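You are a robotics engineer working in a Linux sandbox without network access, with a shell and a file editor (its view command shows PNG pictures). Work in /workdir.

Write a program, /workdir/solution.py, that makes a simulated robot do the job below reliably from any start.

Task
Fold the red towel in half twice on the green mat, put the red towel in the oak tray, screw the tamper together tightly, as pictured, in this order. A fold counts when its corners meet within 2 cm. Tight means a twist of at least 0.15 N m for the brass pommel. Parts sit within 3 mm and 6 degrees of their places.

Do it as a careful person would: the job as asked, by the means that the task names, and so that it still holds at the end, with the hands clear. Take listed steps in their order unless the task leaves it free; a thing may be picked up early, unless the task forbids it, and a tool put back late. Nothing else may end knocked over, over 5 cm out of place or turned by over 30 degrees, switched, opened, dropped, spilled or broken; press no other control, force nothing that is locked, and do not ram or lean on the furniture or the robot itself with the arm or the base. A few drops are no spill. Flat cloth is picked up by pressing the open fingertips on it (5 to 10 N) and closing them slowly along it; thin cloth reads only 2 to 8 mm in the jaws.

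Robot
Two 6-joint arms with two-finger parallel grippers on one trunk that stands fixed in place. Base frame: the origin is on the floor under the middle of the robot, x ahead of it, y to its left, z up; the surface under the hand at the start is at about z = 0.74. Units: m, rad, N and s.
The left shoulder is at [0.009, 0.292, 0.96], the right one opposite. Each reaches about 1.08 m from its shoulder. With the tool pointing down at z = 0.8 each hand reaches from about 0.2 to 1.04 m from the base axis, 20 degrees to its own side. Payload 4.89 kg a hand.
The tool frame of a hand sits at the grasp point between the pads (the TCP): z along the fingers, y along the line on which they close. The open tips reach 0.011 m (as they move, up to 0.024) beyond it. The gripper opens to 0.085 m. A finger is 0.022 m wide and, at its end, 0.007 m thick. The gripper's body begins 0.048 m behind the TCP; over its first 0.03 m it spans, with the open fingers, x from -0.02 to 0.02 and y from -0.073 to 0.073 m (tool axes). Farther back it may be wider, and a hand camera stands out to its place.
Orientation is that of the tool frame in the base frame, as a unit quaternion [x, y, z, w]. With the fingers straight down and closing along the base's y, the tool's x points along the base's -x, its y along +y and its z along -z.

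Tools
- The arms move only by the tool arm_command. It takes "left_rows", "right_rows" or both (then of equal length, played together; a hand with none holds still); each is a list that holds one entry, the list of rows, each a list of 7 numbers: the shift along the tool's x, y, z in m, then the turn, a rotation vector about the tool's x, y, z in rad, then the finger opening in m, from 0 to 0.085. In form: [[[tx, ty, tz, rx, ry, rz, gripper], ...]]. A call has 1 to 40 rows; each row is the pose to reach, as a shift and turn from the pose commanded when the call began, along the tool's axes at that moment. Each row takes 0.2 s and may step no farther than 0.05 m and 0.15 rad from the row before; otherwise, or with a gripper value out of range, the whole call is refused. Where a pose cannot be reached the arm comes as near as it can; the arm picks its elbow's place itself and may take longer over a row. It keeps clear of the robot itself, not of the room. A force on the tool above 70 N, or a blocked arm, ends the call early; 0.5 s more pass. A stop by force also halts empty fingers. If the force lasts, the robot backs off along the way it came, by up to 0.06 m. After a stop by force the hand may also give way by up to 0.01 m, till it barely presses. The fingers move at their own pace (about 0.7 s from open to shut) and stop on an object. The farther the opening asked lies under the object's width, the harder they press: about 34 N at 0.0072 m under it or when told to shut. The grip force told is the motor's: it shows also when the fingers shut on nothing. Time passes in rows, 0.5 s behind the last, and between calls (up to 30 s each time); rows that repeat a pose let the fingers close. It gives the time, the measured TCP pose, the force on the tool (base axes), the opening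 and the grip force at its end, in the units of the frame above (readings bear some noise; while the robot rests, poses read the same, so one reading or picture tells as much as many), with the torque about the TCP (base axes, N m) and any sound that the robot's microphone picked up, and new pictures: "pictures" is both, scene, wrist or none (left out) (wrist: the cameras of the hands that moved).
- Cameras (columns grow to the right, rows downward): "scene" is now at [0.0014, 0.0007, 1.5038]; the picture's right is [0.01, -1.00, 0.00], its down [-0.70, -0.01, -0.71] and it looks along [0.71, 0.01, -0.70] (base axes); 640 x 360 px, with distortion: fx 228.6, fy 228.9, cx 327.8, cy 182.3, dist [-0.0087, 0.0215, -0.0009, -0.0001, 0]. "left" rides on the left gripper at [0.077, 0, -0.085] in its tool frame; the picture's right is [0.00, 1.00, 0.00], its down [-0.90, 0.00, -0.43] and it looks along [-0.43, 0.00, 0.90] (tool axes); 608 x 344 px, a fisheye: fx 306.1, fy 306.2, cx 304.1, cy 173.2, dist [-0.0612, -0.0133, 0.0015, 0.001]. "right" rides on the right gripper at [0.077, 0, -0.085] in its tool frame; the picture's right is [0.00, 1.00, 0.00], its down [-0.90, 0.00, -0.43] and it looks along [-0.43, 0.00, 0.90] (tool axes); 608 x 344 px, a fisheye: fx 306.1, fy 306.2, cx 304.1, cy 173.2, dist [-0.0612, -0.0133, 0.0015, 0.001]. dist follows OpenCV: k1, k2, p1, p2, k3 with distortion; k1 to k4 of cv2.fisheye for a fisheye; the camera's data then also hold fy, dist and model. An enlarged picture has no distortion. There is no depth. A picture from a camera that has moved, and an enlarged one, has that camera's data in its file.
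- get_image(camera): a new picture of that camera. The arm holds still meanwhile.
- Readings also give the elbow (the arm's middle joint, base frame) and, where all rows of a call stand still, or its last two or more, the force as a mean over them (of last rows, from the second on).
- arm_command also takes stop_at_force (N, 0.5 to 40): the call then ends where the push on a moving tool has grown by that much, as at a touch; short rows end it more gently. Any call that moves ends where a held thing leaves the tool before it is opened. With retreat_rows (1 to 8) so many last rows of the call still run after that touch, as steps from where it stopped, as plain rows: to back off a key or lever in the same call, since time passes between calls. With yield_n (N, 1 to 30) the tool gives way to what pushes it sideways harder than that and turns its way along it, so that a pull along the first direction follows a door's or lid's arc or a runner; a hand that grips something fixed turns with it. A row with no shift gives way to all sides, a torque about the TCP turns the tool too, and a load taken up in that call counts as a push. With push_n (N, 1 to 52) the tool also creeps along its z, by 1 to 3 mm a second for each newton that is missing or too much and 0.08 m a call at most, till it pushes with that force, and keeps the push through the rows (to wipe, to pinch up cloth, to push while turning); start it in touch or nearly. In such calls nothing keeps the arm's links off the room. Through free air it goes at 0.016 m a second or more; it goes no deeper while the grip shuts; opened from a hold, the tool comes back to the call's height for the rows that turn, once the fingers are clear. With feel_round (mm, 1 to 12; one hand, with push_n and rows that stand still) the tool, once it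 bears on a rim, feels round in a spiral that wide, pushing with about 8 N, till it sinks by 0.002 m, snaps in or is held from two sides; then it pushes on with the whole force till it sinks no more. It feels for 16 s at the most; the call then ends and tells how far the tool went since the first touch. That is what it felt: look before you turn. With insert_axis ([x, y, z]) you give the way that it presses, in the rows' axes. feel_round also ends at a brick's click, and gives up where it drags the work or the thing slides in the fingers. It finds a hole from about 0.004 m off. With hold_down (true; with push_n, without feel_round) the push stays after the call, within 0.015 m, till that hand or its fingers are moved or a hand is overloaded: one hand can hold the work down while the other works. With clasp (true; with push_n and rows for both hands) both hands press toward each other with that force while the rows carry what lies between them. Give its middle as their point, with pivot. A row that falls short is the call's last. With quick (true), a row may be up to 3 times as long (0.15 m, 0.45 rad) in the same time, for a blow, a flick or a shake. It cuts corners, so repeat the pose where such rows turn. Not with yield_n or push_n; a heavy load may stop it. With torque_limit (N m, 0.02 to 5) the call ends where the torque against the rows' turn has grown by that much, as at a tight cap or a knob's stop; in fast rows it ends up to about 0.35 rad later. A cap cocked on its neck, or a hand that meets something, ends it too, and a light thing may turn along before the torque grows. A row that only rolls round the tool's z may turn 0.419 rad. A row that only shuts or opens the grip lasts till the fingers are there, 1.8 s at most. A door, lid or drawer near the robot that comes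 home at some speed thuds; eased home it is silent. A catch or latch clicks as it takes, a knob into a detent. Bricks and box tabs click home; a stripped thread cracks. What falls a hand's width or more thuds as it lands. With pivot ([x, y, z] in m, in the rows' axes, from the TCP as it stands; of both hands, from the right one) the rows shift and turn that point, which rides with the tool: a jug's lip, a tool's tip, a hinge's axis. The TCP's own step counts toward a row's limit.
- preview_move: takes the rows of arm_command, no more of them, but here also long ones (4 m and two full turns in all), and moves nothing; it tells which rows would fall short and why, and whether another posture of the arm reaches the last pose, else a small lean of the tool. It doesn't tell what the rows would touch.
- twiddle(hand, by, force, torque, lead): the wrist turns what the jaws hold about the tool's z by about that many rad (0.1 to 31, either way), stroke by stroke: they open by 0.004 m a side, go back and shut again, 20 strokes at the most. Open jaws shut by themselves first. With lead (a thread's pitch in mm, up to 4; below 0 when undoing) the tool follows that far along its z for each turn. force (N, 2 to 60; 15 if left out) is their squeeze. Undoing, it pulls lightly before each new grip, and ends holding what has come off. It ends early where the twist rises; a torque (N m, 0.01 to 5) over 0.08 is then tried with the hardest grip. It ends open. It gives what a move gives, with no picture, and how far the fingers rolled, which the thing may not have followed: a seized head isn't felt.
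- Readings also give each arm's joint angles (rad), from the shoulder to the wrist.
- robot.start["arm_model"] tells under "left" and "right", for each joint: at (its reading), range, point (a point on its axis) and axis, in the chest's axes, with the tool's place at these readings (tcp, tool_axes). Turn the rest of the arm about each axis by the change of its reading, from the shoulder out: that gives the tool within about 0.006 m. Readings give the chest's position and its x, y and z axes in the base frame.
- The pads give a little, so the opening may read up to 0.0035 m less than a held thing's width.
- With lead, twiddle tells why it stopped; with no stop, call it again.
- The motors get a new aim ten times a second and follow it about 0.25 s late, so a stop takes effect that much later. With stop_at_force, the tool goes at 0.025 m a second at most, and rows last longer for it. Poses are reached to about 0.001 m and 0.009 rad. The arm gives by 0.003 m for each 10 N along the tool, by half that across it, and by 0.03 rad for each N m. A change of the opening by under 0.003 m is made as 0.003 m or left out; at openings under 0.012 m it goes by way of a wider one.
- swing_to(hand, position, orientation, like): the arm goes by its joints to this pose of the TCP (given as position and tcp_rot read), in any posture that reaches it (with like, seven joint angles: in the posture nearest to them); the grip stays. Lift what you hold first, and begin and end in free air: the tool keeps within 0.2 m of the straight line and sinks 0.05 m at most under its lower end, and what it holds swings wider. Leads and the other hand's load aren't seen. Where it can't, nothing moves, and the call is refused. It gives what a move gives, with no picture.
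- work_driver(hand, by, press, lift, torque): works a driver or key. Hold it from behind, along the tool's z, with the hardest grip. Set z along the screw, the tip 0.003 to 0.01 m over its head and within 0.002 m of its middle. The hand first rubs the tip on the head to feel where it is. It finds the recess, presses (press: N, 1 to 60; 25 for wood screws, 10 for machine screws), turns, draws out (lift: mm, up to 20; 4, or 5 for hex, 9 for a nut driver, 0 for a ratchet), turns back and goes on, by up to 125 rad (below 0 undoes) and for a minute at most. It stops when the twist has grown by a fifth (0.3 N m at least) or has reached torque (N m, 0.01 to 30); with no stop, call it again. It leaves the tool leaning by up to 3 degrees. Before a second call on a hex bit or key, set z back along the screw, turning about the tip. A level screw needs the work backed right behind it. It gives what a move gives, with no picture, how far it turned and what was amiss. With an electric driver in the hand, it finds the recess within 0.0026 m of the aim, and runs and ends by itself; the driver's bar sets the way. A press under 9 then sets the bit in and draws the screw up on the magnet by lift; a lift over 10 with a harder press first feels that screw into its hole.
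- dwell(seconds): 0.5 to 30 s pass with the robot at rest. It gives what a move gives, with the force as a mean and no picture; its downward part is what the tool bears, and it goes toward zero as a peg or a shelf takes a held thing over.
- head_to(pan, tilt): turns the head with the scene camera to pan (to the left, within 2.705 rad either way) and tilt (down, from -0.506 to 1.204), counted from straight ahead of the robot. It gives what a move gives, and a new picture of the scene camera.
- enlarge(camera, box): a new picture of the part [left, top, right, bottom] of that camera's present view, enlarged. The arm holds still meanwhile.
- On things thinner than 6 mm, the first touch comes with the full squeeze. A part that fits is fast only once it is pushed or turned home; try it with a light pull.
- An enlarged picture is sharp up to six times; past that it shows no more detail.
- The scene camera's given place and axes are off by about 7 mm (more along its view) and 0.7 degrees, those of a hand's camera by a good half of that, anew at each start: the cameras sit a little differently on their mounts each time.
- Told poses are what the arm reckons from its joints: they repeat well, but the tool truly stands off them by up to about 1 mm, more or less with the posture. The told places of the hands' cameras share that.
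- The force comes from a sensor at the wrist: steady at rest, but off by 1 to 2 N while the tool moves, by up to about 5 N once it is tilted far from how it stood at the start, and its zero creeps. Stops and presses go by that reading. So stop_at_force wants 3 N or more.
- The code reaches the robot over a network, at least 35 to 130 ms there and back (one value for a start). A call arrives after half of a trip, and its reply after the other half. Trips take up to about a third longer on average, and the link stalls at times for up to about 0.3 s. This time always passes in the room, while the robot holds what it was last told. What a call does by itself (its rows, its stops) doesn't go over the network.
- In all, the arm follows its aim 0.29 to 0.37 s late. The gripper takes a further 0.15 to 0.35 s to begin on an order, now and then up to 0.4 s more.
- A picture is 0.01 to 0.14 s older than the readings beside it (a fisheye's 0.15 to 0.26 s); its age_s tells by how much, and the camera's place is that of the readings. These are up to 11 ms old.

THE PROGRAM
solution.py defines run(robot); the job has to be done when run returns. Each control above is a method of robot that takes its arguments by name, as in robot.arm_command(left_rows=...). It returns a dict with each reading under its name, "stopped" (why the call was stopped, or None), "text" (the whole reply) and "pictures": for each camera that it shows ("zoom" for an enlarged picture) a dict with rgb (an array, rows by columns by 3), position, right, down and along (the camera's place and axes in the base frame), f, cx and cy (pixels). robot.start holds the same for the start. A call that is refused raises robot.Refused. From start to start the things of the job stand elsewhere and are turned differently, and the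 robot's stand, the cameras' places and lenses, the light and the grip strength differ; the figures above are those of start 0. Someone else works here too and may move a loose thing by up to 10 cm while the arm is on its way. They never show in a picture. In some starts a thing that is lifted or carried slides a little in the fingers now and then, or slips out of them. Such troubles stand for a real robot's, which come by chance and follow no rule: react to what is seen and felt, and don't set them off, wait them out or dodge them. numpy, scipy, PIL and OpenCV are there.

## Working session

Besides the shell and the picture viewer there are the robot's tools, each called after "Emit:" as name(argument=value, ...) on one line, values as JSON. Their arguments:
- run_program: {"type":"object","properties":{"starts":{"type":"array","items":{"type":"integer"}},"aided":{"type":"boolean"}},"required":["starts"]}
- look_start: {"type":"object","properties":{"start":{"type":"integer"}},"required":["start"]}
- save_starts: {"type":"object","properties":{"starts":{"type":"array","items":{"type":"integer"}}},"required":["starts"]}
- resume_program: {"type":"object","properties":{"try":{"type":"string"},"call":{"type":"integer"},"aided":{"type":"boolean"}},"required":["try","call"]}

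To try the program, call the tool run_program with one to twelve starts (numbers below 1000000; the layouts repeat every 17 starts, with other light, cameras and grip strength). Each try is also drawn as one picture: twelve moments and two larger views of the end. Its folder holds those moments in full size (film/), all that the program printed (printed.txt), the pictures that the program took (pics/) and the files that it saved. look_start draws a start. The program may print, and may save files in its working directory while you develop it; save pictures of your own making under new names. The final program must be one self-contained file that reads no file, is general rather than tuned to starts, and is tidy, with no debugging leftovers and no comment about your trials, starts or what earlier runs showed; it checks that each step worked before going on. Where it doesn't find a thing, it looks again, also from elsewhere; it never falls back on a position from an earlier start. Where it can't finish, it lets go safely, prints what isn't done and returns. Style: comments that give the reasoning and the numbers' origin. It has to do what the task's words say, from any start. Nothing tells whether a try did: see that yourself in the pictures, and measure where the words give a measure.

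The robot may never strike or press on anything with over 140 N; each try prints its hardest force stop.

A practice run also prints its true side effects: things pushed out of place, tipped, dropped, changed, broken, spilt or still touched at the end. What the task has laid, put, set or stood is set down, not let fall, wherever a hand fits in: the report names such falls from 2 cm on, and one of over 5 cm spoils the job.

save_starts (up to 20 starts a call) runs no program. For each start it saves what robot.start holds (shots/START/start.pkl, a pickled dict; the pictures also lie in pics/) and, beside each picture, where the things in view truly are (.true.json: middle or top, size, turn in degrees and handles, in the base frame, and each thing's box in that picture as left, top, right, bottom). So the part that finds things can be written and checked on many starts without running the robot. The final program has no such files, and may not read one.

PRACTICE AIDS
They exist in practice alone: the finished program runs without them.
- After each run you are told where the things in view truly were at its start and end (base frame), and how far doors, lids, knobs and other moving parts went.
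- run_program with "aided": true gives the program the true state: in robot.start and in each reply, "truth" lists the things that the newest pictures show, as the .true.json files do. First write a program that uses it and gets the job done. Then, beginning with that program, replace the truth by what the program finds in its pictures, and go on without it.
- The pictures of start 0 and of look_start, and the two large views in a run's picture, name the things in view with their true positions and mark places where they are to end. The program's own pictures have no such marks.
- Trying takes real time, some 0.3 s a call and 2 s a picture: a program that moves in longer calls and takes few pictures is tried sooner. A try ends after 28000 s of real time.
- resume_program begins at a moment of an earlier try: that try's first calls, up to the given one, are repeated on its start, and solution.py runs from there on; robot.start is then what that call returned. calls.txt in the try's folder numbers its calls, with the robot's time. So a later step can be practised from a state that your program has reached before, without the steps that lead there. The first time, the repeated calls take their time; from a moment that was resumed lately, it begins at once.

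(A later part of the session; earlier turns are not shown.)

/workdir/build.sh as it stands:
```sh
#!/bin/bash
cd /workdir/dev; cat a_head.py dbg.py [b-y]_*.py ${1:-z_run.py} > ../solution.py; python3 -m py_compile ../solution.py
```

```bash
cd /workdir; grep -l "other arm)" runs/*/calls.txt runs/*/log.txt 2>/dev/null; python3 - <<'E'
import re,glob,ast,numpy as np
R=[]
for f in sorted(glob.glob('runs/0[6-8]*/log.txt')):
    L=open(f).read().split('\n')
    for i,l in enumerate(L):
        if m:=re.match(r'\s+pair (\[.*?\]) (\[.*?\]) .* (\[.*\])$',l):
            a,b,y=[np.array(ast.literal_eval(m[k])) for k in (1,2,3)]
            nxt=[x for x in L[i+1:i+14] if re.search('lifted|MISHAP',x)][:1]
            R.append((np.linalg.norm(a-b),(a-b)[1],(a-b)[0],a[0],y,f[5:17],nxt[0][:50] if nxt and 'MISHAP' in nxt[0] else ''))
print(len(R)); R.sort(key=lambda r:r[0])
print(np.percentile([r[0] for r in R],[2,5,10,20,30,50]).round(3), np.percentile([r[1] for r in R],[2,5,10,20,30,50]).round(3))
for r in R:
    if r[0]<0.215 or r[1]<0.135: print(np.round(r[:4],3),*r[4:])
E
```

```text
runs/060_start114/log.txt
runs/063_start9/log.txt
runs/065_start15/log.txt
runs/065_start21/log.txt
runs/065_start22/log.txt
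runs/065_start27/log.txt
runs/081_start193/log.txt
runs/086_start205/log.txt
1104
[0.209 0.233 0.244 0.262 0.288 0.315] [-0.012  0.126  0.205  0.234  0.247  0.289]
[0.162 0.071 0.146 0.82 ] [-0.28  1.48] 060_start114 
[ 0.165  0.152 -0.063  0.744] [-1.87  0.43] 069_start157 
[0.168 0.168 0.007 0.829] [-0.43  0.41] 063_start6/l 
[0.172 0.141 0.098 0.801] [-0.31  2.51] 086_start205 MISHAP a hand was stopped while it carried the tow
[ 0.172 -0.156  0.072  0.805] [-0.7   1.82] 065_start12/ 
[0.174 0.154 0.08  0.777] [-2.77  1.95] 065_start27/ 
[0.175 0.1   0.144 0.911] [-0.98  1.12] 066_start129 
[ 0.177  0.103 -0.144  0.656] [-1.03  0.92] 081_start194 
[ 0.179  0.129 -0.124  0.654] [0.37 0.78] 069_start157 
[ 0.18   0.115 -0.138  0.809] [-1.25  0.71] 064_start10/ 
[ 0.182  0.103 -0.15   0.613] [-1.49  0.55] 069_start156 
[0.185 0.134 0.128 0.883] [-0.89 -0.44] 086_start210 
[ 0.186  0.122 -0.141  0.643] [-1.64  3.1 ] 067_start135 
[0.199 0.176 0.093 0.762] [-3.03  0.04] 065_start12/ 
[ 0.202 -0.08   0.185  0.939] [-1.85  1.59] 063_start6/l 
[0.202 0.146 0.139 0.896] [-0.76  1.61] 061_start1/l 
[ 0.202  0.188 -0.073  0.79 ] [-0.31  1.4 ] 081_start185 
[ 0.203  0.203 -0.009  0.865] [-1.06  0.79] 065_start15/ 
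[ 0.203  0.136 -0.151  0.748] [-1.8   0.27] 069_start157 
[0.203 0.196 0.054 0.712] [-2.51  2.16] 086_start201 
[ 0.205  0.134 -0.155  0.587] [0.69 0.61] 060_start114 
[ 0.208 -0.159  0.134  0.812] [0.01 1.66] 065_start15/ 
[ 0.209  0.129 -0.164  0.662] [-1.45  0.05] 065_start26/ 
[ 0.211  0.103 -0.184  0.758] [-1.42  1.25] 063_start6/l 
[ 0.215 -0.195 -0.09   0.8  ] [-1.81  0.42] 065_start27/ 
[ 0.216  0.    -0.216  0.722] [-1.55 -1.31] 065_start27/ 
[ 0.216  0.063 -0.207  0.639] [-1.8   1.43] 060_start114 
[0.217 0.037 0.214 0.842] [-1.23  0.97] 065_start15/ 
[ 0.224 -0.054  0.217  0.846] [0.9  1.73] 065_start15/ 
[ 0.225 -0.012 -0.225  0.603] [-0.66  0.47] 065_start15/ 
[ 0.228  0.036 -0.225  0.619] [-1.08  0.66] 065_start15/ 
[ 0.229 -0.024 -0.228  0.744] [-0.86  1.22] 065_start27/ MISHAP a finger met something beside the towel
[ 0.23  -0.025 -0.229  0.746] [-0.87  1.23] 065_start27/ MISHAP a finger met something beside the towel
[ 0.231  0.134 -0.188  0.72 ] [-1.39  0.74] 086_start198 
[ 0.232 -0.155 -0.172  0.703] [-1.23 -0.68] 065_start27/ 
[0.232 0.031 0.23  0.841] [-0.84  1.02] 063_start9/l 
[0.234 0.13  0.194 0.907] [-0.67  1.64] 086_start204 
[ 0.234 -0.025  0.233  0.944] [-0.49  0.62] 065_start27/ MISHAP a hand was stopped while it carried the tow
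[ 0.235 -0.028  0.233  0.946] [-0.74  0.71] 065_start27/ MISHAP a hand was stopped while it carried the tow
[ 0.235 -0.078  0.222  0.865] [-1.21  1.9 ] 063_start7/l 
[ 0.237 -0.044 -0.233  0.601] [-1.9  -0.83] 060_start8/l 
[0.237 0.114 0.208 0.953] [-0.71  1.6 ] 065_start27/ 
[ 0.238  0.091 -0.22   0.732] [-0.97  0.65] 065_start27/ 
[ 0.238 -0.012 -0.238  0.666] [-0.82  1.05] 065_start21/ MISHAP a hand was stopped while it carried the tow
[ 0.24   0.025 -0.239  0.6  ] [-0.85  0.75] 065_start15/ 
[ 0.241 -0.014 -0.241  0.621] [-0.73  1.1 ] 065_start22/ MISHAP a hand was stopped while it carried the tow
[0.242 0.1   0.22  0.955] [-1.14  1.45] 060_start2/l 
[ 0.242  0.021 -0.241  0.604] [-0.97  0.83] 065_start12/ 
[ 0.243 -0.004  0.243  0.85 ] [-0.95  0.84] 065_start12/ 
[0.244 0.003 0.244 0.863] [-0.88  0.79] 065_start12/ 
[ 0.244  0.07  -0.234  0.652] [-1.1   1.59] 065_start21/ 
[0.245 0.019 0.244 0.973] [-0.77  0.79] 065_start27/ 
[ 0.245  0.01  -0.245  0.607] [-0.15  0.97] 065_start15/ 
[ 0.247  0.005 -0.247  0.723] [-0.77  1.06] 065_start27/ 
[ 0.248  0.016 -0.247  0.613] [-0.87  0.72] 065_start12/ 
[ 0.25  -0.043  0.246  0.958] [-0.84  0.72] 065_start27/ MISHAP a hand was stopped while it carried the tow
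[0.25  0.009 0.25  0.922] [-0.89  0.83] 065_start21/ 
[ 0.25  -0.009 -0.25   0.603] [-0.77  0.79] 065_start26/ 
[0.251 0.014 0.251 0.932] [-0.86  0.92] 065_start21/ 
[ 0.252 -0.012  0.252  0.901] [-0.93  0.75] 065_start21/ 
[ 0.253 -0.037  0.25   0.967] [-1.13  0.84] 065_start27/ 
[0.253 0.    0.253 0.857] [-0.91  0.62] 065_start24/ 
[ 0.255 -0.075  0.244  0.928] [-1.36  0.43] 065_start21/ MISHAP a hand was stopped while it carried the tow
[ 0.258 -0.024  0.257  0.865] [-0.83  0.67] 065_start12/ 
[ 0.26   0.001 -0.26   0.601] [-0.49  0.71] 065_start15/ 
[ 0.265 -0.031 -0.263  0.604] [-0.63  0.76] 065_start12/ 
[ 0.283 -0.065  0.275  0.877] [1.58 0.51] 063_start9/l 
[ 0.284  0.021 -0.283  0.607] [-1.04  1.75] 060_start8/l 
[ 0.31   0.126 -0.283  0.69 ] [-1.21  0.64] 060_start2/l 
[ 0.319 -0.318 -0.026  0.893] [-1.42  0.71] 064_start4/l 
[ 0.323 -0.25  -0.204  0.647] [-1.78  1.65] 060_start8/l 
[ 0.343 -0.273 -0.208  0.686] [-1.58  1.79] 063_start0/l 
```

```bash
cd /workdir; grep -n "other arm)" runs/086_start205/calls.txt | cut -c1-300; head -5 runs/086_start205/calls.txt | cut -c1-250; awk '$0 ~ / 69[0-9]\./' runs/086_start205/calls.txt | cut -c1-250 | head; grep -h "SLIP" runs/0[6-8]*/log.txt | wc -l; for f in runs/0{69,74,80,81,86}*/log.txt; do grep -B1 "SLIP" $f | grep -v "^--" | cut -c1-12,95-230 | paste - - | sed "s|^|${f:5:12} |" ; done | cut -c1-260
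```

```text
1 5.3 s arm_command
2 8.6 s arm_command
3 11.8 s arm_command
4 12.2 s preview_move
5 13.9 s arm_command
387 691.4 s arm_command
388 694.7 s arm_command
389 696.4 s arm_command
390 696.4 s preview_move
391 698.5 s arm_command
392 699.5 s arm_command
393 699.6 s preview_move
36
069_start156 [321s] lifte39,311,242] w 2.9 4.8 	[322s] SLIP ,279] w 2.9 0.0 STOP stopped in row 6 (right hand): the held thing left the tool; the commanded pose is now the measured 
074_start162 [193s] lifte03,341,146] w 2.6 1.9 	[195s] SLIP 9,291] w 2.6 0.6 STOP stopped in row 7 (right hand): the force on the tool changed by as much as was asked; the commanded 
074_start166 [61s] pinche92,295] w 1.7 1.7 	[64s] SLIP [342,93] w 0.0 1.7 STOP stopped in row 12 (left hand): the held thing left the tool; the commanded pose is now the measured 
074_start167 [35s] lifted44,199] w 3.2 3.2 	[38s] SLIP [8,257,301] w 0.0 3.2 STOP stopped in row 17 (right hand): the force on the tool changed by as much as was asked; the commanded
080_start173   free True	[121s] SLIP 21,71] w 0.0 2.4 STOP stopped in row 4 (right hand): the force on the tool changed by as much as was asked; the commanded 
080_start173 [155s] lifte0,176] w 4.0 2.4 	[158s] SLIP 96,169] w 0.0 2.4 STOP stopped in row 10 (left hand): the held thing left the tool; the commanded pose is now the measured 
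080_start176   span 0.278	[70s] SLIP [354] w 2.4 0.0 STOP stopped in row 14 (right hand): the held thing left the tool; the commanded pose is now the measured
080_start176 [272s] pinch18,378,366] w 1.4 2.4 	[275s] SLIP 177,336] w 0.0 2.4 STOP stopped in row 10 (left hand): the held thing left the tool; the commanded pose is now the measured 
080_start180 [59s] lifted,305,330] w 8.8 1.6 	[61s] SLIP [295] w 8.8 0.0 STOP stopped in row 9 (right hand): the held thing left the tool; the commanded pose is now the measured 
081_start191   free True	[477s] SLIP 2,180] w 0.0 2.4 STOP stopped in row 19 (left hand): the held thing left the tool; the commanded pose is now the measured 
081_start194 [158s] lifte319,383,379] w 1.5 2.7 	[160s] SLIP 60,168] w 1.5 0.0 STOP stopped in row 7 (right hand): the held thing left the tool; the commanded pose is now the measured 
081_start196 [304s] lifte343,405,387] w 1.9 2.4 	[306s] SLIP 5,310,355] w 0.5 2.4 STOP stopped in row 7 (left hand): the force on the tool changed by as much as was asked; the commanded p
086_start185 [406s] lifte73,391,232] w 2.0 2.3 	[408s] SLIP 2,111,357] w 0.3 2.3 STOP stopped in row 9 (right hand): the force on the tool changed by as much as was asked; the commanded 
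086_start185 [570s] lifte304,370,385] w 2.0 2.0 	[572s] SLIP 5,128] w 2.0 0.0 STOP stopped in row 8 (right hand): the force on the tool changed by as much as was asked; the commanded 
086_start185 [637s] lifte41,304,188] w 3.5 2.3 	[640s] SLIP 03,139,365] w 0.0 2.3 STOP stopped in row 14 (right hand): the force on the tool changed by as much as was asked; the commanded
086_start197   span 0.269	[281s] SLIP 392,358] w 0.0 2.5 STOP stopped in row 33 (left hand): the held thing left the tool; the commanded pose is now the measured 
086_start202 [140s] pinch26,311,331] w 2.9 1.7 	[143s] SLIP 3,304] w 2.9 0.3 STOP stopped in row 13 (right hand): the held thing left the tool; the commanded pose is now the measured
086_start210 [529s] lifte4,134] w 3.2 1.6 	[532s] SLIP 9,128] w 0.0 1.6 STOP stopped in row 13 (left hand): the force on the tool changed by as much as was asked; the commanded 
086_start210   free True	[691s] SLIP 7,140] w 0.0 2.4 STOP stopped in row 20 (left hand): the held thing left the tool; the commanded pose is now the measured 
```

```bash
cd /workdir/dev; wc -l a_head.py dbg.py [b-z]_*.py; cat go.sh build.sh; cat a_head.py dbg.py b_motion.py
```

```text
    52 a_head.py
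    37 dbg.py
   157 b_motion.py
    69 c_cam.py
   171 d_cell.py
   194 e_look.py
   160 f_cloth.py
   199 g_spread.py
   266 h_fold.py
   180 p_parts.py
   407 q_tamper.py
    29 z_run.py
  1921 total
#!/bin/bash
cd /workdir/dev; cat x_common.txt "$@" > zz.txt; cd ..; ./build.sh zz.txt
import contextlib
import copy
import functools
import itertools

import cv2
import numpy as np
from scipy import ndimage, optimize, stats
from scipy.spatial.transform import Rotation as Rot

HANDS = ("left", "right")
SIDE = {"left": 1.0, "right": -1.0}          # sign of y on each hand's own side
OTHER = {"left": "right", "right": "left"}
UP = np.array([0.0, 0.0, 1.0])


class Trouble(Exception):
    """A step cannot be finished; the text says why."""


class Mishap(Trouble):
    """An attempt went wrong in a way that a fresh attempt can mend."""


def unit(v):
    v = np.asarray(v, float)
    return v / (np.linalg.norm(v) + 1e-12)


def wrap(angle, period=2 * np.pi):
    return (angle + period / 2) % period - period / 2


def heading(v):
    return float(np.arctan2(v[1], v[0]))


def bearing(angle):
    return np.array([np.cos(angle), np.sin(angle)])


def at(xy, z):
    return np.array([xy[0], xy[1], z], float)


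def down(yaw=0.0, nod=0.0):
    """Fingers down. At yaw 0 they close along the base's y and the camera is on the robot's
    side. nod swings the fingers away from the camera about their closing line, so both
    fingertips stay equally high."""
    return Rot.from_rotvec([0, 0, yaw]) * Rot.from_quat([0, 1, 0, 0]) * Rot.from_rotvec([0, -nod, 0])


import time as _time, pickle as _pickle
_T0=_time.time()
def LOG(*a):
    with open('log.txt','a') as f:
        f.write(' '.join(str(np.round(x,3).tolist()) if isinstance(x,(np.ndarray,float,np.floating)) else str(x) for x in a)+'\n')
_N=[0]
def SAVE(name,im):
    _N[0]+=1
    cv2.imwrite(f'd{_N[0]:03d}_{name}.jpg',im[...,::-1] if im.ndim==3 else im,[cv2.IMWRITE_JPEG_QUALITY,90])
_TRUTH={}
def TRUE(reply,name):
    for t in reply.get('truth',[]): _TRUTH[t['name']]=t
    return _TRUTH.get(name)
def TW(a,tag):
    t=TRUE(a.reply,'red towel'); C=t and np.array(t['own_corners'])
    d=[] if not t else np.round([1000*np.linalg.norm(C[i]-C[j]) for i,j in ((0,3),(1,2),(0,1),(2,3),(0,2),(1,3))]).astype(int).tolist()
    LOG(f"[{a.reply['clock']:.0f}s]",tag,*( (str(np.round(C*1000).astype(int).tolist()).replace(' ',''),t['lies_open'],str(d).replace(' ','')) if t else ()),'w',*[float(round(a.width(h)*1000,1)) for h in HANDS], 'STOP '+str(a.reply['stopped'])[:100] if a.reply['stopped'] else '',*(['tip',(fingertips(a,'left')*1000).astype(int)] if VAR.get('trace') else []))
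    if 'short' in a.reply['text'] or 'out of reach' in a.reply['text']: LOG('    TEXT',[l[:200] for l in a.reply['text'].split('\n') if 'short' in l or 'reach' in l])
    return C
def KEEP(cell,top):
    C=TW(cell.arms,'look'); SAVE('top',top.rgb)
    cv2.imwrite(f'k{_N[0]:03d}.png',top.rgb[...,::-1])
    with open(f'k{_N[0]:03d}.txt','w') as f: f.write(repr(dict(C=None if C is None else C.tolist(),mat=[cell.mat.centre.tolist(),cell.mat.half.tolist(),float(cell.mat.yaw)])))
    top.n=_N[0]
def AID(cell,tips):
    C=np.array(_TRUTH['red towel']['own_corners'])
    for t in tips: t.corner=float(np.linalg.norm(C[:,:2]-t.xy,axis=1).min()<0.012)
def MARK(top,tips,pinches):
    im=top.rgb.copy(); P=lambda xy: tuple(int(round(v)) for v in top.plan.to_cell(xy))
    cv2.drawContours(im,cv2.findContours(top.mask.astype(np.uint8),0,1)[0],-1,(255,255,0),1)
    for t in tips: cv2.circle(im,P(t.xy),int(3+5*max(t.corner,0)),(0,255,255),1)
    for p in pinches:
        cv2.line(im,P(p.edge),P(p.edge+p.inward*p.depth),(0,0,255),2)
    if 'red towel' in _TRUTH:
        for i,c in enumerate(_TRUTH['red towel']['own_corners']): cv2.putText(im,str(i),tuple(np.array(P(np.array(c)))+[-4,4]),0,0.45,(0,0,0),1)
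    cv2.imwrite(f'd{top.n:03d}_top.jpg',im[...,::-1])
CAP=750; VAR={'bite':0.036,'inset':0.036,'lay':[(-0.022,0.048,0.9,0.008,0.15),(-0.058,0.03,0.9,0.017,0.28),(-0.063,0.016,0.9,0.01,0.28),(-0.061,0.011,0.9,-0.004,0.28)],'out':[(-0.086,0.036,0.9,-0.003,0.28),(-0.11,0.12,1.1,0,0.2)]}
# ---------------------------------------------------------------------------- motion

class ArmModel:
    """Kinematics from robot.start["arm_model"], to pick poses that the arm can reach."""

    def __init__(self, model, chest):
        self.used = [i for i, a in enumerate(model["axis"]) if np.linalg.norm(a) > 0.5]
        self.home = np.array(model["at"])[self.used]
        self.limits = np.array(model["range"])[self.used]
        self.points = np.array(model["point"])[self.used] + chest
        self.axes = np.array([unit(model["axis"][i]) for i in self.used])
        self.tcp = np.array(model["tcp"]) + chest
        self.tool = Rot.from_matrix(np.array(model["tool_axes"]).T).as_matrix()

    def forward(self, q):
        turn, shift, points, axes = np.eye(3), np.zeros(3), [], []
        for own, point, axis in zip(Rot.from_rotvec(self.axes * (q - self.home)[:, None]).as_matrix(),
                                    self.points, self.axes):
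            points.append(turn @ point + shift)
            axes.append(turn @ axis)
            shift = shift + turn @ (point - own @ point)
            turn = turn @ own
        return turn @ self.tcp + shift, turn @ self.tool, np.array(points), np.array(axes)

    def reaches(self, position, rot, bend=0.3):
        """True if the pose is reached in the start's posture with the elbow bent by `bend`."""
        q, goal = self.home.copy(), rot.as_matrix()
        for _ in range(30):
            tcp, tool, points, axes = self.forward(q)
            error = np.r_[position - tcp, 0.3 * Rot.from_matrix(goal @ tool.T).as_rotvec()]
            if np.linalg.norm(error) < 5e-4:
                return q[2] > bend and abs(q[4]) > 0.35 and abs(q[5]) < self.limits[5, 1] - 0.1
            jac = np.vstack([np.cross(axes, tcp - points).T, 0.3 * axes.T])
            step = np.linalg.solve(jac.T @ jac + 1e-4 * np.eye(6), jac.T @ error)
            q = np.clip(q + step * min(1.0, 0.5 / np.abs(step).max()), *self.limits.T)
        return False


class Arms:
    """Moves both hands to poses in the base frame and keeps track of what was commanded."""

    def __init__(self, robot):
        self.robot, self.reply = robot, robot.start
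        chest = np.array(self.reply["chest position"])
        self.model = {h: ArmModel(self.reply["arm_model"][h], chest) for h in HANDS}
        self.pos = {h: self.measured(h)[0] for h in HANDS}
        self.rot = {h: self.measured(h)[1] for h in HANDS}
        self.gap = {h: min(0.085, self.width(h)) for h in HANDS}

    def measured(self, hand):
        return np.array(self.reply[hand + "_position"]), Rot.from_quat(self.reply[hand + "_tcp_rot"])

    def width(self, hand):
        return self.reply[hand + "_width"]

    def force(self, hand):
        return np.array(self.reply.get(hand + "_mean force", self.reply[hand + "_wrist_force"]))

    def take_reply(self, reply):
        """After a stop or a press the commanded pose is no longer the last row: where the
        reading differs by more than the arm's accuracy (1 mm, 0.009 rad), go by the reading."""
        self.reply = reply
        for hand in HANDS:
            pos, rot = self.measured(hand)
            if np.linalg.norm(pos - self.pos[hand]) > 0.0015:
                self.pos[hand] = pos
            if (rot.inv() * self.rot[hand]).magnitude() > 0.012:
                self.rot[hand] = rot
        return reply

    def rows(self, paths):
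        return {h + "_rows": [[np.r_[self.rot[h].inv().apply(p - self.pos[h]), (self.rot[h].inv() * r).as_rotvec(), g].tolist()
                               for p, r, g in path]] for h, path in paths.items()}

    def play(self, paths, **options):
        """paths: for each hand equally many (position, rotation, opening), one a row."""
        for first in range(0, len(next(iter(paths.values()))), 40):
            part = {h: path[first:first + 40] for h, path in paths.items()}
            reply = self.robot.arm_command(**self.rows(part), **options)
            for hand, path in part.items():
                self.pos[hand], self.rot[hand], self.gap[hand] = path[-1]
            if self.take_reply(reply)["stopped"]:
                if 'as was asked' not in reply['stopped'] and 'left the tool' not in reply['stopped']: LOG('HARDSTOP', reply['clock'], reply['stopped'][:150])
                break
        return self.reply

    def paths(self, waypoints, step=0.045):
        """Straight lines through waypoints, each {hand: (position, rotation, opening)}; None
        keeps a value. The hands arrive together. Rows may step 0.05 m and 0.15 rad at most."""
        hands = {h for w in waypoints for h in w}
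        now = {h: (self.pos[h], self.rot[h], self.gap[h]) for h in hands}
        paths = {h: [] for h in hands}
        for waypoint in waypoints:
            goal = {h: tuple(old if new is None else new for new, old in
                             zip(waypoint.get(h, (None,) * 3), now[h])) for h in hands}
            shift = {h: np.asarray(goal[h][0], float) - now[h][0] for h in hands}
            turn = {h: (now[h][1].inv() * goal[h][1]).as_rotvec() for h in hands}
            count = max(1, *(int(np.ceil(max(np.linalg.norm(shift[h]) / step, np.linalg.norm(turn[h]) / 0.145)))
                             for h in hands))
            for h in hands:
                paths[h] += [(now[h][0] + shift[h] * k, now[h][1] * Rot.from_rotvec(turn[h] * k), goal[h][2])
                             for k in np.arange(1, count + 1) / count]
                now[h] = paths[h][-1]
        return paths

    def follow(self, *waypoints, step=0.045, settle=0, **options):
        return self.play({h: p + p[-1:] * settle for h, p in self.paths(waypoints, step).items()}, **options)

    def free(self, *waypoints):
        """Asks the robot whether it can go this way without meeting itself or falling short."""
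        paths = {h: p[::-1][::1 + len(p) // 41][::-1] for h, p in self.paths(waypoints).items()}
        text = self.robot.preview_move(**self.rows(paths))["text"]
        if "fall short" in text: LOG('   preview:', text[:150])
        return "fall short" not in text

    def way(self, goal, *then):
        """How the hands get to their poses: together, or one after the other if they would meet."""
        singly = [{h: pose} for h, pose in goal.items()]
        return next((way for way in ([goal], singly, singly[::-1]) if self.free(*way, *then)), None)

    def draw_back(self):
        """Each hand goes up and to its own side, as soon as the other leaves it room."""
        for hand in HANDS * 2:
            raised = at(self.pos[hand], max(self.pos[hand][2], 0.92))
            aside = {hand: self.pose(hand, [0.65, SIDE[hand] * 0.33, 1.0], -SIDE[hand] * 0.8)}
            for via in (raised, raised + [0, SIDE[hand] * 0.1, 0], raised + [-0.1, 0, 0.05]):
                if self.free({hand: (via, None, None)}, aside):
                    self.follow({hand: (via, None, None)}, aside)
                    break

    def arrive(self, goal, **options):
        way = self.way(goal)
        if not way:
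            self.draw_back()
            way = self.way(goal)
        if not way:
            raise Mishap("the hands could not get there")
        return self.follow(*way, **options)

    def go(self, hand, position=None, rot=None, gap=None, **options):
        return self.follow({hand: (position, rot, gap)}, **options)

    def leaning(self, hand, position, yaw=0.0, least=0.0):
        """The most upright rotation that reaches there: leaning the fingers away from the
        shoulder brings the wrist nearer to it."""
        away = unit(np.asarray(position)[:2] - self.model[hand].points[0][:2])
        for lean in np.arange(least, 1.5, 0.08):
            rot = Rot.from_rotvec(lean * np.array([away[1], -away[0], 0])) * down(yaw)
            if self.model[hand].reaches(position, rot, 0.4):
                break
        return rot

    def pose(self, hand, position, yaw=0.0, gap=None):
        position = np.asarray(position, float)
        return position, self.leaning(hand, position, yaw), gap

cat: build.sh: No such file or directory
```

```bash
cd /workdir/dev; cat c_cam.py d_cell.py
```

```text
# ---------------------------------------------------------------------------- cameras

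class View:
    """A picture with its camera: maps between base-frame points and pixels."""

    def __init__(self, picture):
        self.rgb = picture["rgb"]
        self.origin = np.array(picture["position"], float)
        self.axes = np.array([picture["right"], picture["down"], picture["along"]], float)
        self.focal = np.array([picture["f"], picture.get("fy", picture["f"])])
        self.centre = np.array([picture["cx"], picture["cy"]])
        self.dist = np.array(picture.get("dist", np.zeros(5)), float)
        self.fisheye = picture.get("model") == "fisheye"

    def remounted(self, tool, error):
        """The same picture from a camera shifted and turned by `error`, given in the tool's axes."""
        view = copy.copy(self)
        view.origin = self.origin + tool.apply(error[:3])
        view.axes = Rot.from_rotvec(tool.apply(error[3:])).apply(self.axes)
        return view

    def pixels(self, points):
        x, y, z = np.moveaxis((np.asarray(points, float) - self.origin) @ self.axes.T, -1, 0)
        k = self.dist
        if self.fisheye:
            r = np.hypot(x, y) + 1e-12
            t = np.arctan2(r, z)
            s = t * (1 + k[0] * t ** 2 + k[1] * t ** 4 + k[2] * t ** 6 + k[3] * t ** 8) / r
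            u, v = x * s, y * s
        else:
            x, y = x / np.maximum(z, 1e-3), y / np.maximum(z, 1e-3)
            r2 = x * x + y * y
            s = 1 + k[0] * r2 + k[1] * r2 ** 2 + k[4] * r2 ** 3
            u = x * s + 2 * k[2] * x * y + k[3] * (r2 + 2 * x * x)
            v = y * s + k[2] * (r2 + 2 * y * y) + 2 * k[3] * x * y
        return np.stack([u, v], -1) * self.focal + self.centre

    def rays(self, pixels):
        flat = ((np.asarray(pixels, float).reshape(-1, 1, 2) - self.centre) / self.focal)
        undo = cv2.fisheye.undistortPoints if self.fisheye else cv2.undistortPoints
        flat = undo(flat, np.eye(3), self.dist).reshape(-1, 2)
        rays = np.c_[flat, np.ones(len(flat))] @ self.axes
        return (rays / np.linalg.norm(rays, axis=1)[:, None]).reshape(np.shape(pixels)[:-1] + (3,))

    def on_level(self, pixels, z):
        rays = self.rays(pixels)
        return self.origin + rays * ((z - self.origin[2]) / rays[..., 2:])

    def sample(self, points, image=None):
        uv = self.pixels(points).astype(np.float32)
        return cv2.remap(self.rgb if image is None else image, uv[..., 0], uv[..., 1], cv2.INTER_LINEAR)


class Plan:
    """A grid on a level plane, as seen from above: rows run toward the robot, columns to its right."""

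    def __init__(self, centre, half, z, res=0.001):
        self.corner, self.res, self.z = np.asarray(centre[:2]) + half, res, z
        rows, cols = np.meshgrid(*(np.arange(int(2 * h / res) + 1) for h in half), indexing="ij")
        self.xy = self.corner - np.stack([rows, cols], -1) * res
        self.points = np.concatenate([self.xy, np.full(rows.shape + (1,), z)], -1)

    def to_xy(self, col_row):
        return self.corner - np.asarray(col_row, float)[..., ::-1] * self.res

    def to_cell(self, xy):
        return ((self.corner - np.asarray(xy)[..., :2]) / self.res)[..., ::-1]




# ---------------------------------------------------------------------------- the work place

TABLE = 0.74            # height of the table, from the task
MAT = TABLE + 0.002     # the mat is a thin sheet on it


def chroma(rgb, blur=0.7):
    """ln(R/G) and ln(B/G): they depend little on shade, and a colour cast only shifts them."""
    logs = np.log(cv2.GaussianBlur(rgb.astype(np.float32), (0, 0), blur) + 3)
    return logs[..., 0] - logs[..., 1], logs[..., 2] - logs[..., 1]


def is_green(rgb):
    """The mat's green exceeds its red and blue by 14 % or more; white things stay under 5 %."""
    return np.maximum(*chroma(rgb, 1.0)) < -0.07


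def disk(radius):
    return cv2.getStructuringElement(cv2.MORPH_ELLIPSE, (2 * radius + 1,) * 2)


def morph(mask, operation, radius):
    return cv2.morphologyEx(mask.astype(np.uint8), operation, disk(radius)) > 0


def largest(mask):
    labels, count = ndimage.label(mask)
    return labels == 1 + np.bincount(labels.ravel())[1:].argmax() if count else mask


class Rectangle:
    """A level rectangle; `half` holds its half sides along `yaw` (within 45 degrees of x) and across."""

    def __init__(self, centre, half, yaw):
        self.centre, self.half, self.yaw = np.array(centre, float), np.array(half, float), yaw
        self.axes = np.array([bearing(yaw), bearing(yaw + np.pi / 2)])

    @classmethod
    def around(cls, points):
        centre, size, degrees = cv2.minAreaRect(np.asarray(points, np.float32) * 1000)
        yaw = wrap(np.radians(degrees), np.pi / 2)
        swapped = round((np.radians(degrees) - yaw) / (np.pi / 2)) % 2
        return cls(np.array(centre) / 1000, np.array(size[::-1] if swapped else size) / 2000, yaw)

    def point(self, along, across):
        return self.centre + np.stack(np.broadcast_arrays(along, across), -1) @ self.axes

    def local(self, xy):
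        return (np.asarray(xy)[..., :2] - self.centre) @ self.axes.T

    def depth(self, xy):
        """How far inside the rim these points are."""
        return (self.half - np.abs(self.local(xy))).min(-1)


class Cell:
    """The robot at its table: knows the mat, and where the hand cameras truly sit."""

    def __init__(self, robot):
        self.robot, self.arms = robot, Arms(robot)
        self.mount = {h: np.zeros(6) for h in HANDS}
        self.mat = self.front = None

    def view(self, hand, picture=None):
        picture = picture or self.robot.get_image(camera=hand)["pictures"][hand]
        return View(picture).remounted(self.arms.measured(hand)[1], self.mount[hand])

    def head_view(self, box=None):
        """The head's picture, or an enlarged part of it, turned so that it agrees with the hands about the mat."""
        reply = self.robot.enlarge(camera="scene", box=box) if box else self.robot.get_image(camera="scene")
        return View(reply["pictures"]["zoom" if box else "scene"]).remounted(Rot.identity(), self.mount["head"])

    def spot_mat(self):
        """Roughly, with the head; if need be with the hands drawn aside and the head turned."""
        head = View(self.robot.start["pictures"]["scene"])
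        for pan in (0.0, 0.4, -0.4):
            if mat := green_patch([head]):
                return mat, head
            self.arms.follow({h: self.arms.pose(h, [0.5, SIDE[h] * 0.45, TABLE + 0.3]) for h in HANDS})
            head = View(self.robot.head_to(pan=pan, tilt=0.78)["pictures"]["scene"])
        raise Trouble("the green mat is not to be seen")

    def survey(self):
        """The hand cameras are some 4 mm and 0.4 degrees off their told mounts. The mat's rim
        must come out the same from every pose, which gives both the mounts and the mat."""
        arms, (rough, head), shots = self.arms, self.spot_mat(), []
        mat = rough
        for along, across, height, yaw in ((0.03, 0.17, 0.25, 3.0), (-0.04, 0.15, 0.22, 1.5), (-0.05, 0.17, 0.30, 0)) * 2:
            reply = arms.follow({h: arms.pose(h, at(mat.point(along, SIDE[h] * across), MAT + height),
                                              -SIDE[h] * yaw, 0.085) for h in HANDS}, settle=2, pictures="wrist")
            shots += [(h, View(reply["pictures"][h]), arms.measured(h)[1]) for h in HANDS]
            if yaw == 0:
                mat = green_patch([view for _, view, _ in shots]) or mat
                if fit := fit_mat_and_mounts(mat, shots):
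                    break
        else:
            raise Trouble("the hand cameras do not show the mat's rim")
        self.mat, self.mount = fit
        seen, true = (unit(at(m.centre, MAT) - head.origin) for m in (rough, self.mat))
        self.mount["head"] = np.r_[0, 0, 0, np.cross(seen, true)]
        self.front = table_front(self.mat, [view.remounted(tool, self.mount[h]) for h, view, tool in shots[-2:]])
        LOG('mat', self.mat.centre, self.mat.half * 2, self.mat.yaw, 'front', self.front, 'true', TRUE(self.robot.start, 'green mat'))
        LOG('mount', *[self.mount[h] * 1000 for h in (*HANDS, 'head')]); LOG('rough', rough.centre, rough.half * 2, mat.centre, mat.half * 2)


def green_patch(views):
    """The rectangle around the mat's green, or None if less than half a towel's area of it shows."""
    plan = Plan([0.8, 0.0], np.array([0.5, 0.8]), MAT, 0.004)
    green = largest(np.any([morph(is_green(view.sample(plan.points)), cv2.MORPH_OPEN, 2) for view in views], 0))
    return Rectangle.around(plan.xy[green]) if green.sum() * plan.res ** 2 > 0.04 else None


def rim_pixels(view, mat, reach):
    """Pixels on the mat's rim, sought within `reach` of where `mat` has it, with the rim's side."""
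    steps, found = np.arange(-reach, reach, 0.0005), []
    for axis in (0, 1):
        for sign in (-1, 1):
            normal = sign * mat.axes[axis]
            starts = mat.centre + normal * mat.half[axis] + np.outer(
                np.linspace(-0.93, 0.93, 40) * mat.half[1 - axis], mat.axes[1 - axis])
            points = np.concatenate([starts[:, None] + steps[:, None] * normal,
                                     np.full((40, len(steps), 1), MAT)], -1)
            for line, rgb in zip(points, view.sample(points)):
                green = is_green(rgb[None])[0]
                rise = ndimage.gaussian_filter1d(rgb[:, 0].astype(float), 2, order=1)
                k = 12 + rise[12:-12].argmax()
                # Green inside and a far brighter, neutral table outside: not the towel or a finger.
                if green[k - 12:k - 8].all() and rgb[k + 10].min() > min(1.25 * rgb[k - 10].max(), 245):
                    weight = np.maximum(rise[k - 6:k + 7] - 0.3 * rise[k], 0) + 1e-9
                    found.append(np.r_[view.pixels(np.average(line[k - 6:k + 7], 0, weight)), axis, sign])
    return np.array(found).reshape(-1, 4)


def fit_mat_and_mounts(mat, shots):
    """None unless all four sides of the rim were seen."""
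    spread = np.tile([0.004] * 3 + [0.007] * 3, 2)
    x = np.r_[np.zeros(12), mat.centre, mat.half, mat.yaw]

    def unpack(x):
        return Rectangle(x[12:14], x[14:16], x[16]), dict(zip(HANDS, x[:12].reshape(2, 6)))

    def misfit(x, rims):
        mat, mount = unpack(x)
        errors = [x[:12] / spread]
        for (hand, view, tool), rim in zip(shots, rims):
            if len(rim):
                local = mat.local(view.remounted(tool, mount[hand]).on_level(rim[:, :2], MAT))
                axis = rim[:, 2].astype(int)
                errors.append((local[np.arange(len(rim)), axis] * rim[:, 3] - mat.half[axis]) / 0.001)
        return np.concatenate(errors)

    for reach in (0.035, 0.012):
        mat, mount = unpack(x)
        rims = [rim_pixels(view.remounted(tool, mount[hand]), mat, reach) for hand, view, tool in shots]
        sides = np.unique(np.concatenate(rims)[:, 2:], axis=0, return_counts=True)[1]
        if len(sides) < 4 or sides.min() < 15:
            return None
        x = optimize.least_squares(misfit, x, args=(rims,), loss="soft_l1", x_scale=0.001).x
    LOG('rim', [len(r) for r in rims], np.percentile(np.abs(misfit(x, rims)[12:]), [50, 90, 99]))
    return unpack(x)


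def table_front(mat, views):
    """The table's front edge, in the mat's `along`: where the white before the mat ends."""
    along = -mat.half[0] - np.arange(0.008, 0.15, 0.001)
    xy = mat.point(along[:, None], np.linspace(-1.2, 1.2, 25) * mat.half[1])
    points = np.concatenate([xy, np.full(xy.shape[:2] + (1,), TABLE)], -1)
    white = np.max([view.sample(points).min(-1) for view in views], 0)
    return along[np.percentile(np.argmax(white < 0.6 * np.median(white[0]), 0), 75).astype(int)]
```

```bash
cd /workdir/dev; cat e_look.py
```

```text
# ---------------------------------------------------------------------------- seeing the towel

LONG, SHORT = 0.357, 0.247      # the towel's sides, measured on the mat
STRIPES = 0.04                  # their spacing
FIRST_STRIPE = (0.02, 0.005)    # from a short and from a long hem, give or take 4 mm
NEAR, FAR = -1, 1


def mat_tint(rgb):
    green = is_green(rgb)
    return [np.median(c[green]) if green.any() else -0.2 for c in chroma(rgb)]


def tints(rgb, reference=None):
    """Chroma less the mat's own. The towel's red then reads (1.1, 0.05), its cream stripes and the
    white table about (0.3, 0.15), the oak (0.57, -0.26)."""
    return np.array(chroma(rgb)) - np.reshape(mat_tint(rgb if reference is None else reference), (2, 1, 1))


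class Tip:
    """A place on the towel's outline; `corner` (0 to 1) is how much it looks like one of its own corners."""

    def __init__(self, xy, inward, corner=0.0):
        self.xy, self.inward, self.corner = xy, inward, corner


class Top:
    """The towel as one picture shows it, redrawn from straight above at 1 mm a cell."""

    def __init__(self, view, mat, across=0.0, tray=None):
        self.mat, self.plan = mat, Plan(mat.point(0, across), mat.half + [0.08, 0.14], TRAY_FLOOR + 0.008 if tray else MAT + 0.002)
        self.rgb = view.sample(self.plan.points)
        red, blue = tints(self.rgb)
        self.cream = np.clip(1 - (red - 0.3) / 0.7, 0, 1)
        contrast = (tray or mat).depth(self.plan.xy) > 0.003        # on the white table a cream hem does not show
        cloth = blue > -0.05 if tray else (red > 0.2) | (self.rgb[..., 0] > 235)      # bright light bleaches the cream
        body = largest(morph(morph((red > 0.7) & (blue > -0.15), cv2.MORPH_OPEN, 1), cv2.MORPH_CLOSE, 9))   # bridges the stripes
        hems = cloth & contrast & morph(body, cv2.MORPH_DILATE, 12)
        self.mask = ndimage.binary_fill_holes(largest(morph(hems | (body & (cloth | ~contrast)), cv2.MORPH_OPEN, 2)))
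        self.share = self.mask.sum() * self.plan.res ** 2 / (LONG * SHORT)      # of the open towel's area
        self.shows_towel = self.share > 0.04

    def cells(self, image, xy):
        col_row = self.plan.to_cell(xy)
        return ndimage.map_coordinates(image.astype(np.float32), [col_row[..., 1], col_row[..., 0]], order=1)

    def outline(self):
        """Points 1 mm apart, counterclockwise."""
        if not self.shows_towel:
            raise Mishap("the towel is not where it was")
        contours = cv2.findContours(self.mask.astype(np.uint8), cv2.RETR_EXTERNAL, cv2.CHAIN_APPROX_NONE)[0]
        xy = ndimage.gaussian_filter1d(self.plan.to_xy(contours[0][:, 0]), 1.5, axis=0, mode="wrap")
        arc = np.r_[0, np.cumsum(np.linalg.norm(np.diff(xy, axis=0), axis=1))]
        return np.stack([np.interp(np.arange(0, arc[-1], 0.001), arc, c) for c in xy.T], -1)

    def weave(self):
        """The stripes' direction at each cell as exp(4i * angle), times their contrast."""
        smooth = cv2.GaussianBlur(self.cream, (0, 0), 1.5)
        slope = -cv2.Sobel(smooth, cv2.CV_32F, 0, 1) - 1j * cv2.Sobel(smooth, cv2.CV_32F, 1, 0)
        return slope ** 4 / (np.abs(slope) ** 2 + 1e-9) * morph(self.mask, cv2.MORPH_ERODE, 4)

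    def along_weave(self, xy, way):
        """How well the stripes at these points run along and across `way`: about 0.6 on smooth cloth if they do."""
        weave = self.cells(self.weave.real, xy) + 1j * self.cells(self.weave.imag, xy)
        return (weave * np.exp(-4j * heading(way))).real.sum() / (np.abs(weave).sum() + 1e-6)

    def hem_between(self, p, q):
        """0 to 1: whether a band of cloth lies beside the line pq with its stripes along that line."""
        along = unit(q - p)
        line = p + np.arange(0, np.linalg.norm(q - p), 0.002)[:, None, None] * along
        bands = [line + side * np.arange(0.006, 0.045, 0.002)[:, None] * [-along[1], along[0]] for side in (-1, 1)]
        return np.clip(max(self.along_weave(band, along) * self.cells(self.mask, band).mean() for band in bands) / 0.5, 0, 1)

    def tips(self):
        """Where the outline turns outward by 40 degrees or more within 15 mm either way. On a towel
        that lies nearly open 25 degrees will do, since a curled corner looks round."""
        xy, least = self.outline, 0.7 if self.share < 0.9 else 0.45
        ahead, behind = np.roll(xy, -15, 0) - xy, np.roll(xy, 15, 0) - xy
        turn = wrap(np.arctan2(*ahead.T[::-1]) - np.arctan2(*-behind.T[::-1]))
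        peaks = np.flatnonzero((turn == ndimage.maximum_filter1d(turn, 31, mode="wrap")) & (turn > least))
        return [self.tip(np.roll(xy, -k, 0)) for k in peaks]

    def tip(self, outline):
        """The tip at the outline's first point. A corner has two hems at a right angle, both along the stripes."""
        hems = np.array([unit(outline[k * 30] - outline[k * 5]) for k in (1, -1)])
        patch = outline[0] + np.stack(np.meshgrid(*[np.arange(0, 0.04, 0.002)] * 2), -1) @ hems
        fit = np.mean([self.along_weave(patch, hem) for hem in hems]) - 0.5 * abs(hems[0] @ hems[1])
        return Tip(outline[0], unit(outline[20] + outline[-20] - 2 * outline[0]), np.clip(fit / 0.4 + 0.3, 0, 1))

    def edge_near(self, xy):
        """The nearest tip, else the nearest outline, or None. A raised tip is seen up to 3 cm off."""
        for points in ([tip.xy for tip in self.tips()], self.outline):
            nearest = min(points, key=lambda point: np.linalg.norm(point - xy), default=np.inf)
            if np.linalg.norm(nearest - xy) < 0.032:
                return nearest
        return None


class Sheet:
    """A four-cornered silhouette. Corners are keyed by (NEAR or FAR, hand), and lie where straight lines
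    through the outline, 3 to 10 cm from the corner, meet; `blunt` is how far the cloth stays short of them."""

    def __init__(self, top):
        self.top, self.box, self.corners, self.blunt = top, Rectangle.around(top.outline), {}, {}
        on_mat = top.mat.depth(top.outline) > 0.006
        for key in itertools.product((NEAR, FAR), HANDS):
            signs = np.array([key[0], SIDE[key[1]]])
            inside, lines = self.box.half - self.box.local(top.outline) * signs, []
            for axis in (0, 1):
                near = (np.abs(inside[:, 1 - axis] - 0.065) < 0.035) & (inside[:, axis] < 0.04)
                hem = inside[near & on_mat if (near & on_mat).sum() > 30 else near]
                lines.append(np.polyfit(hem[:, 1 - axis], hem[:, axis], 1) if len(hem) > 20 else np.zeros(2))
            slopes = np.clip([line[0] for line in lines], -0.5, 0.5)
            meet = np.linalg.solve([[1, -slopes[0]], [-slopes[1], 1]], [line[1] for line in lines])
            self.corners[key] = self.box.point(*((self.box.half - meet) * signs))
            self.blunt[key] = np.linalg.norm(top.outline - self.corners[key], axis=1).min()
        self.depths = np.array([np.linalg.norm(self.corners[FAR, h] - self.corners[NEAR, h]) for h in HANDS])
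        self.widths = np.array([np.linalg.norm(self.corners[end, "left"] - self.corners[end, "right"]) for end in (NEAR, FAR)])
        LOG('  sheet', round(top.share, 3), 'box', (self.box.half * 2000).astype(int), round(self.box.yaw, 2), 'd', (self.depths * 1000).astype(int), 'w', (self.widths * 1000).astype(int), *[x for k in self.corners for x in ((self.corners[k] * 1000).astype(int), int(self.blunt[k] * 1000))])

    def measures(self, depth, width, within):
        return max(*np.abs(self.depths - depth), *np.abs(self.widths - width)) < within

    def top_layer_off(self):
        """How far the top layer's near left corner lies from the silhouette's, by the phase of its stripes."""
        inward = np.array([[1], [-1]]) * self.box.axes
        patch = np.stack(np.meshgrid(*[np.arange(0.02, 0.1, 0.001)] * 2), -1).reshape(-1, 2) @ inward
        cream, normals, offsets = self.top.cells(self.top.cream, self.corners[NEAR, "left"] + patch), [], []
        for way, first in zip(inward, FIRST_STRIPE):
            fan = bearing(heading(way) + np.arange(-0.3, 0.3, 0.01)).T
            waves = np.exp(2j * np.pi * fan @ patch.T / STRIPES) @ (cream - cream.mean())
            best = np.abs(waves).argmax()
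            normals.append(fan[best])
            offsets.append(wrap(np.angle(waves[best]) / (2 * np.pi) * STRIPES - first, STRIPES))
        LOG('  top layer', np.linalg.solve(normals, offsets) * 1000)
        return np.linalg.norm(np.linalg.solve(normals, offsets))

    def tip(self, end, hand):
        return Tip(self.corners[end, hand], -unit(np.array([end, SIDE[hand]]) @ self.box.axes), 1.0)


def look_down(cell, along=-0.06, across=0.0):
    """From 0.33 m a hand's camera sees a mat's area short of the fingertips; the other hand stands aside."""
    arms, mat = cell.arms, cell.mat
    hand = "left" if across >= 0 else "right"
    other = OTHER[hand]
    arms.arrive({hand: arms.pose(hand, at(mat.point(along, across + SIDE[hand] * 0.02), MAT + 0.33), 0, 0.085),
                 other: arms.pose(other, at(mat.point(-0.06, SIDE[other] * 0.3), MAT + 0.22), 0, 0.04)}, settle=1)
    top = Top(cell.view(hand), mat, across)
    KEEP(cell, top)
    return top


# ---------------------------------------------------------------------------- seeing the tray

TRAY = np.array([0.114, 0.086])     # half its outer sides, measured in pictures; its walls are 6 mm thick
TRAY_FLOOR, TRAY_RIM = TABLE + 0.006, TABLE + 0.028


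def fit_tray(view, near, reach):
    """The tray's rim within `reach` of that place, or None: oak along its inside and none along its outside.
    That holds with the towel or a finger before part of it, and not for the wooden floor."""
    plan = Plan(near, reach + np.array([0.15, 0.15]), TRAY_RIM, 0.002)
    red, blue = tints(view.sample(plan.points), view.rgb)
    oak = ((red > 0.38) & (blue < -0.08)).astype(np.float32)
    offsets, fits = Plan(np.zeros(2), np.array([0.16, 0.16]), 0, plan.res).xy, []
    for yaw in np.arange(-0.6, 0.6, 0.015):
        depth = Rectangle((0, 0), TRAY, yaw).depth(offsets)
        bands = np.clip(depth / plan.res, -1, 1) * (np.abs(depth) < 0.01)
        score = cv2.filter2D(oak, -1, (bands / bands.clip(0).sum()).astype(np.float32), borderType=cv2.BORDER_CONSTANT)
        score[np.abs(plan.xy - near).max(-1) > reach] = 0
        fits.append((score.max(), yaw, plan.xy.reshape(-1, 2)[score.argmax()]))
    score, yaw, centre = max(fits, key=lambda fit: fit[0])
    LOG('  tray', score, centre, np.degrees(yaw), 'true', _TRUTH.get('towel tray', {}).get('top'), _TRUTH.get('towel tray', {}).get('yaw')); SAVE('tray', view.rgb)
    return Rectangle(centre, TRAY, yaw) if score > 0.5 else None


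def find_tray(cell):
    """Looks over the table to the left of the mat, and last straight down on what it has found."""
    arms, places = cell.arms, [cell.mat.point(*place) for place in ((0, 0.33), (0.1, 0.42), (-0.05, 0.45), (0, 0.15))]
    for place in places:
        for _ in range(2):
            arms.arrive({"left": arms.pose("left", at(place - [0.03, 0], MAT + 0.27), 0, 0.085)}, settle=1)
            tray = fit_tray(cell.view("left"), place, 0.14)
            if tray is None:
                break
            if np.linalg.norm(tray.centre - place) < 0.06:
                return tray
            place = tray.centre
    raise Trouble("the oak tray is not to be seen")
```

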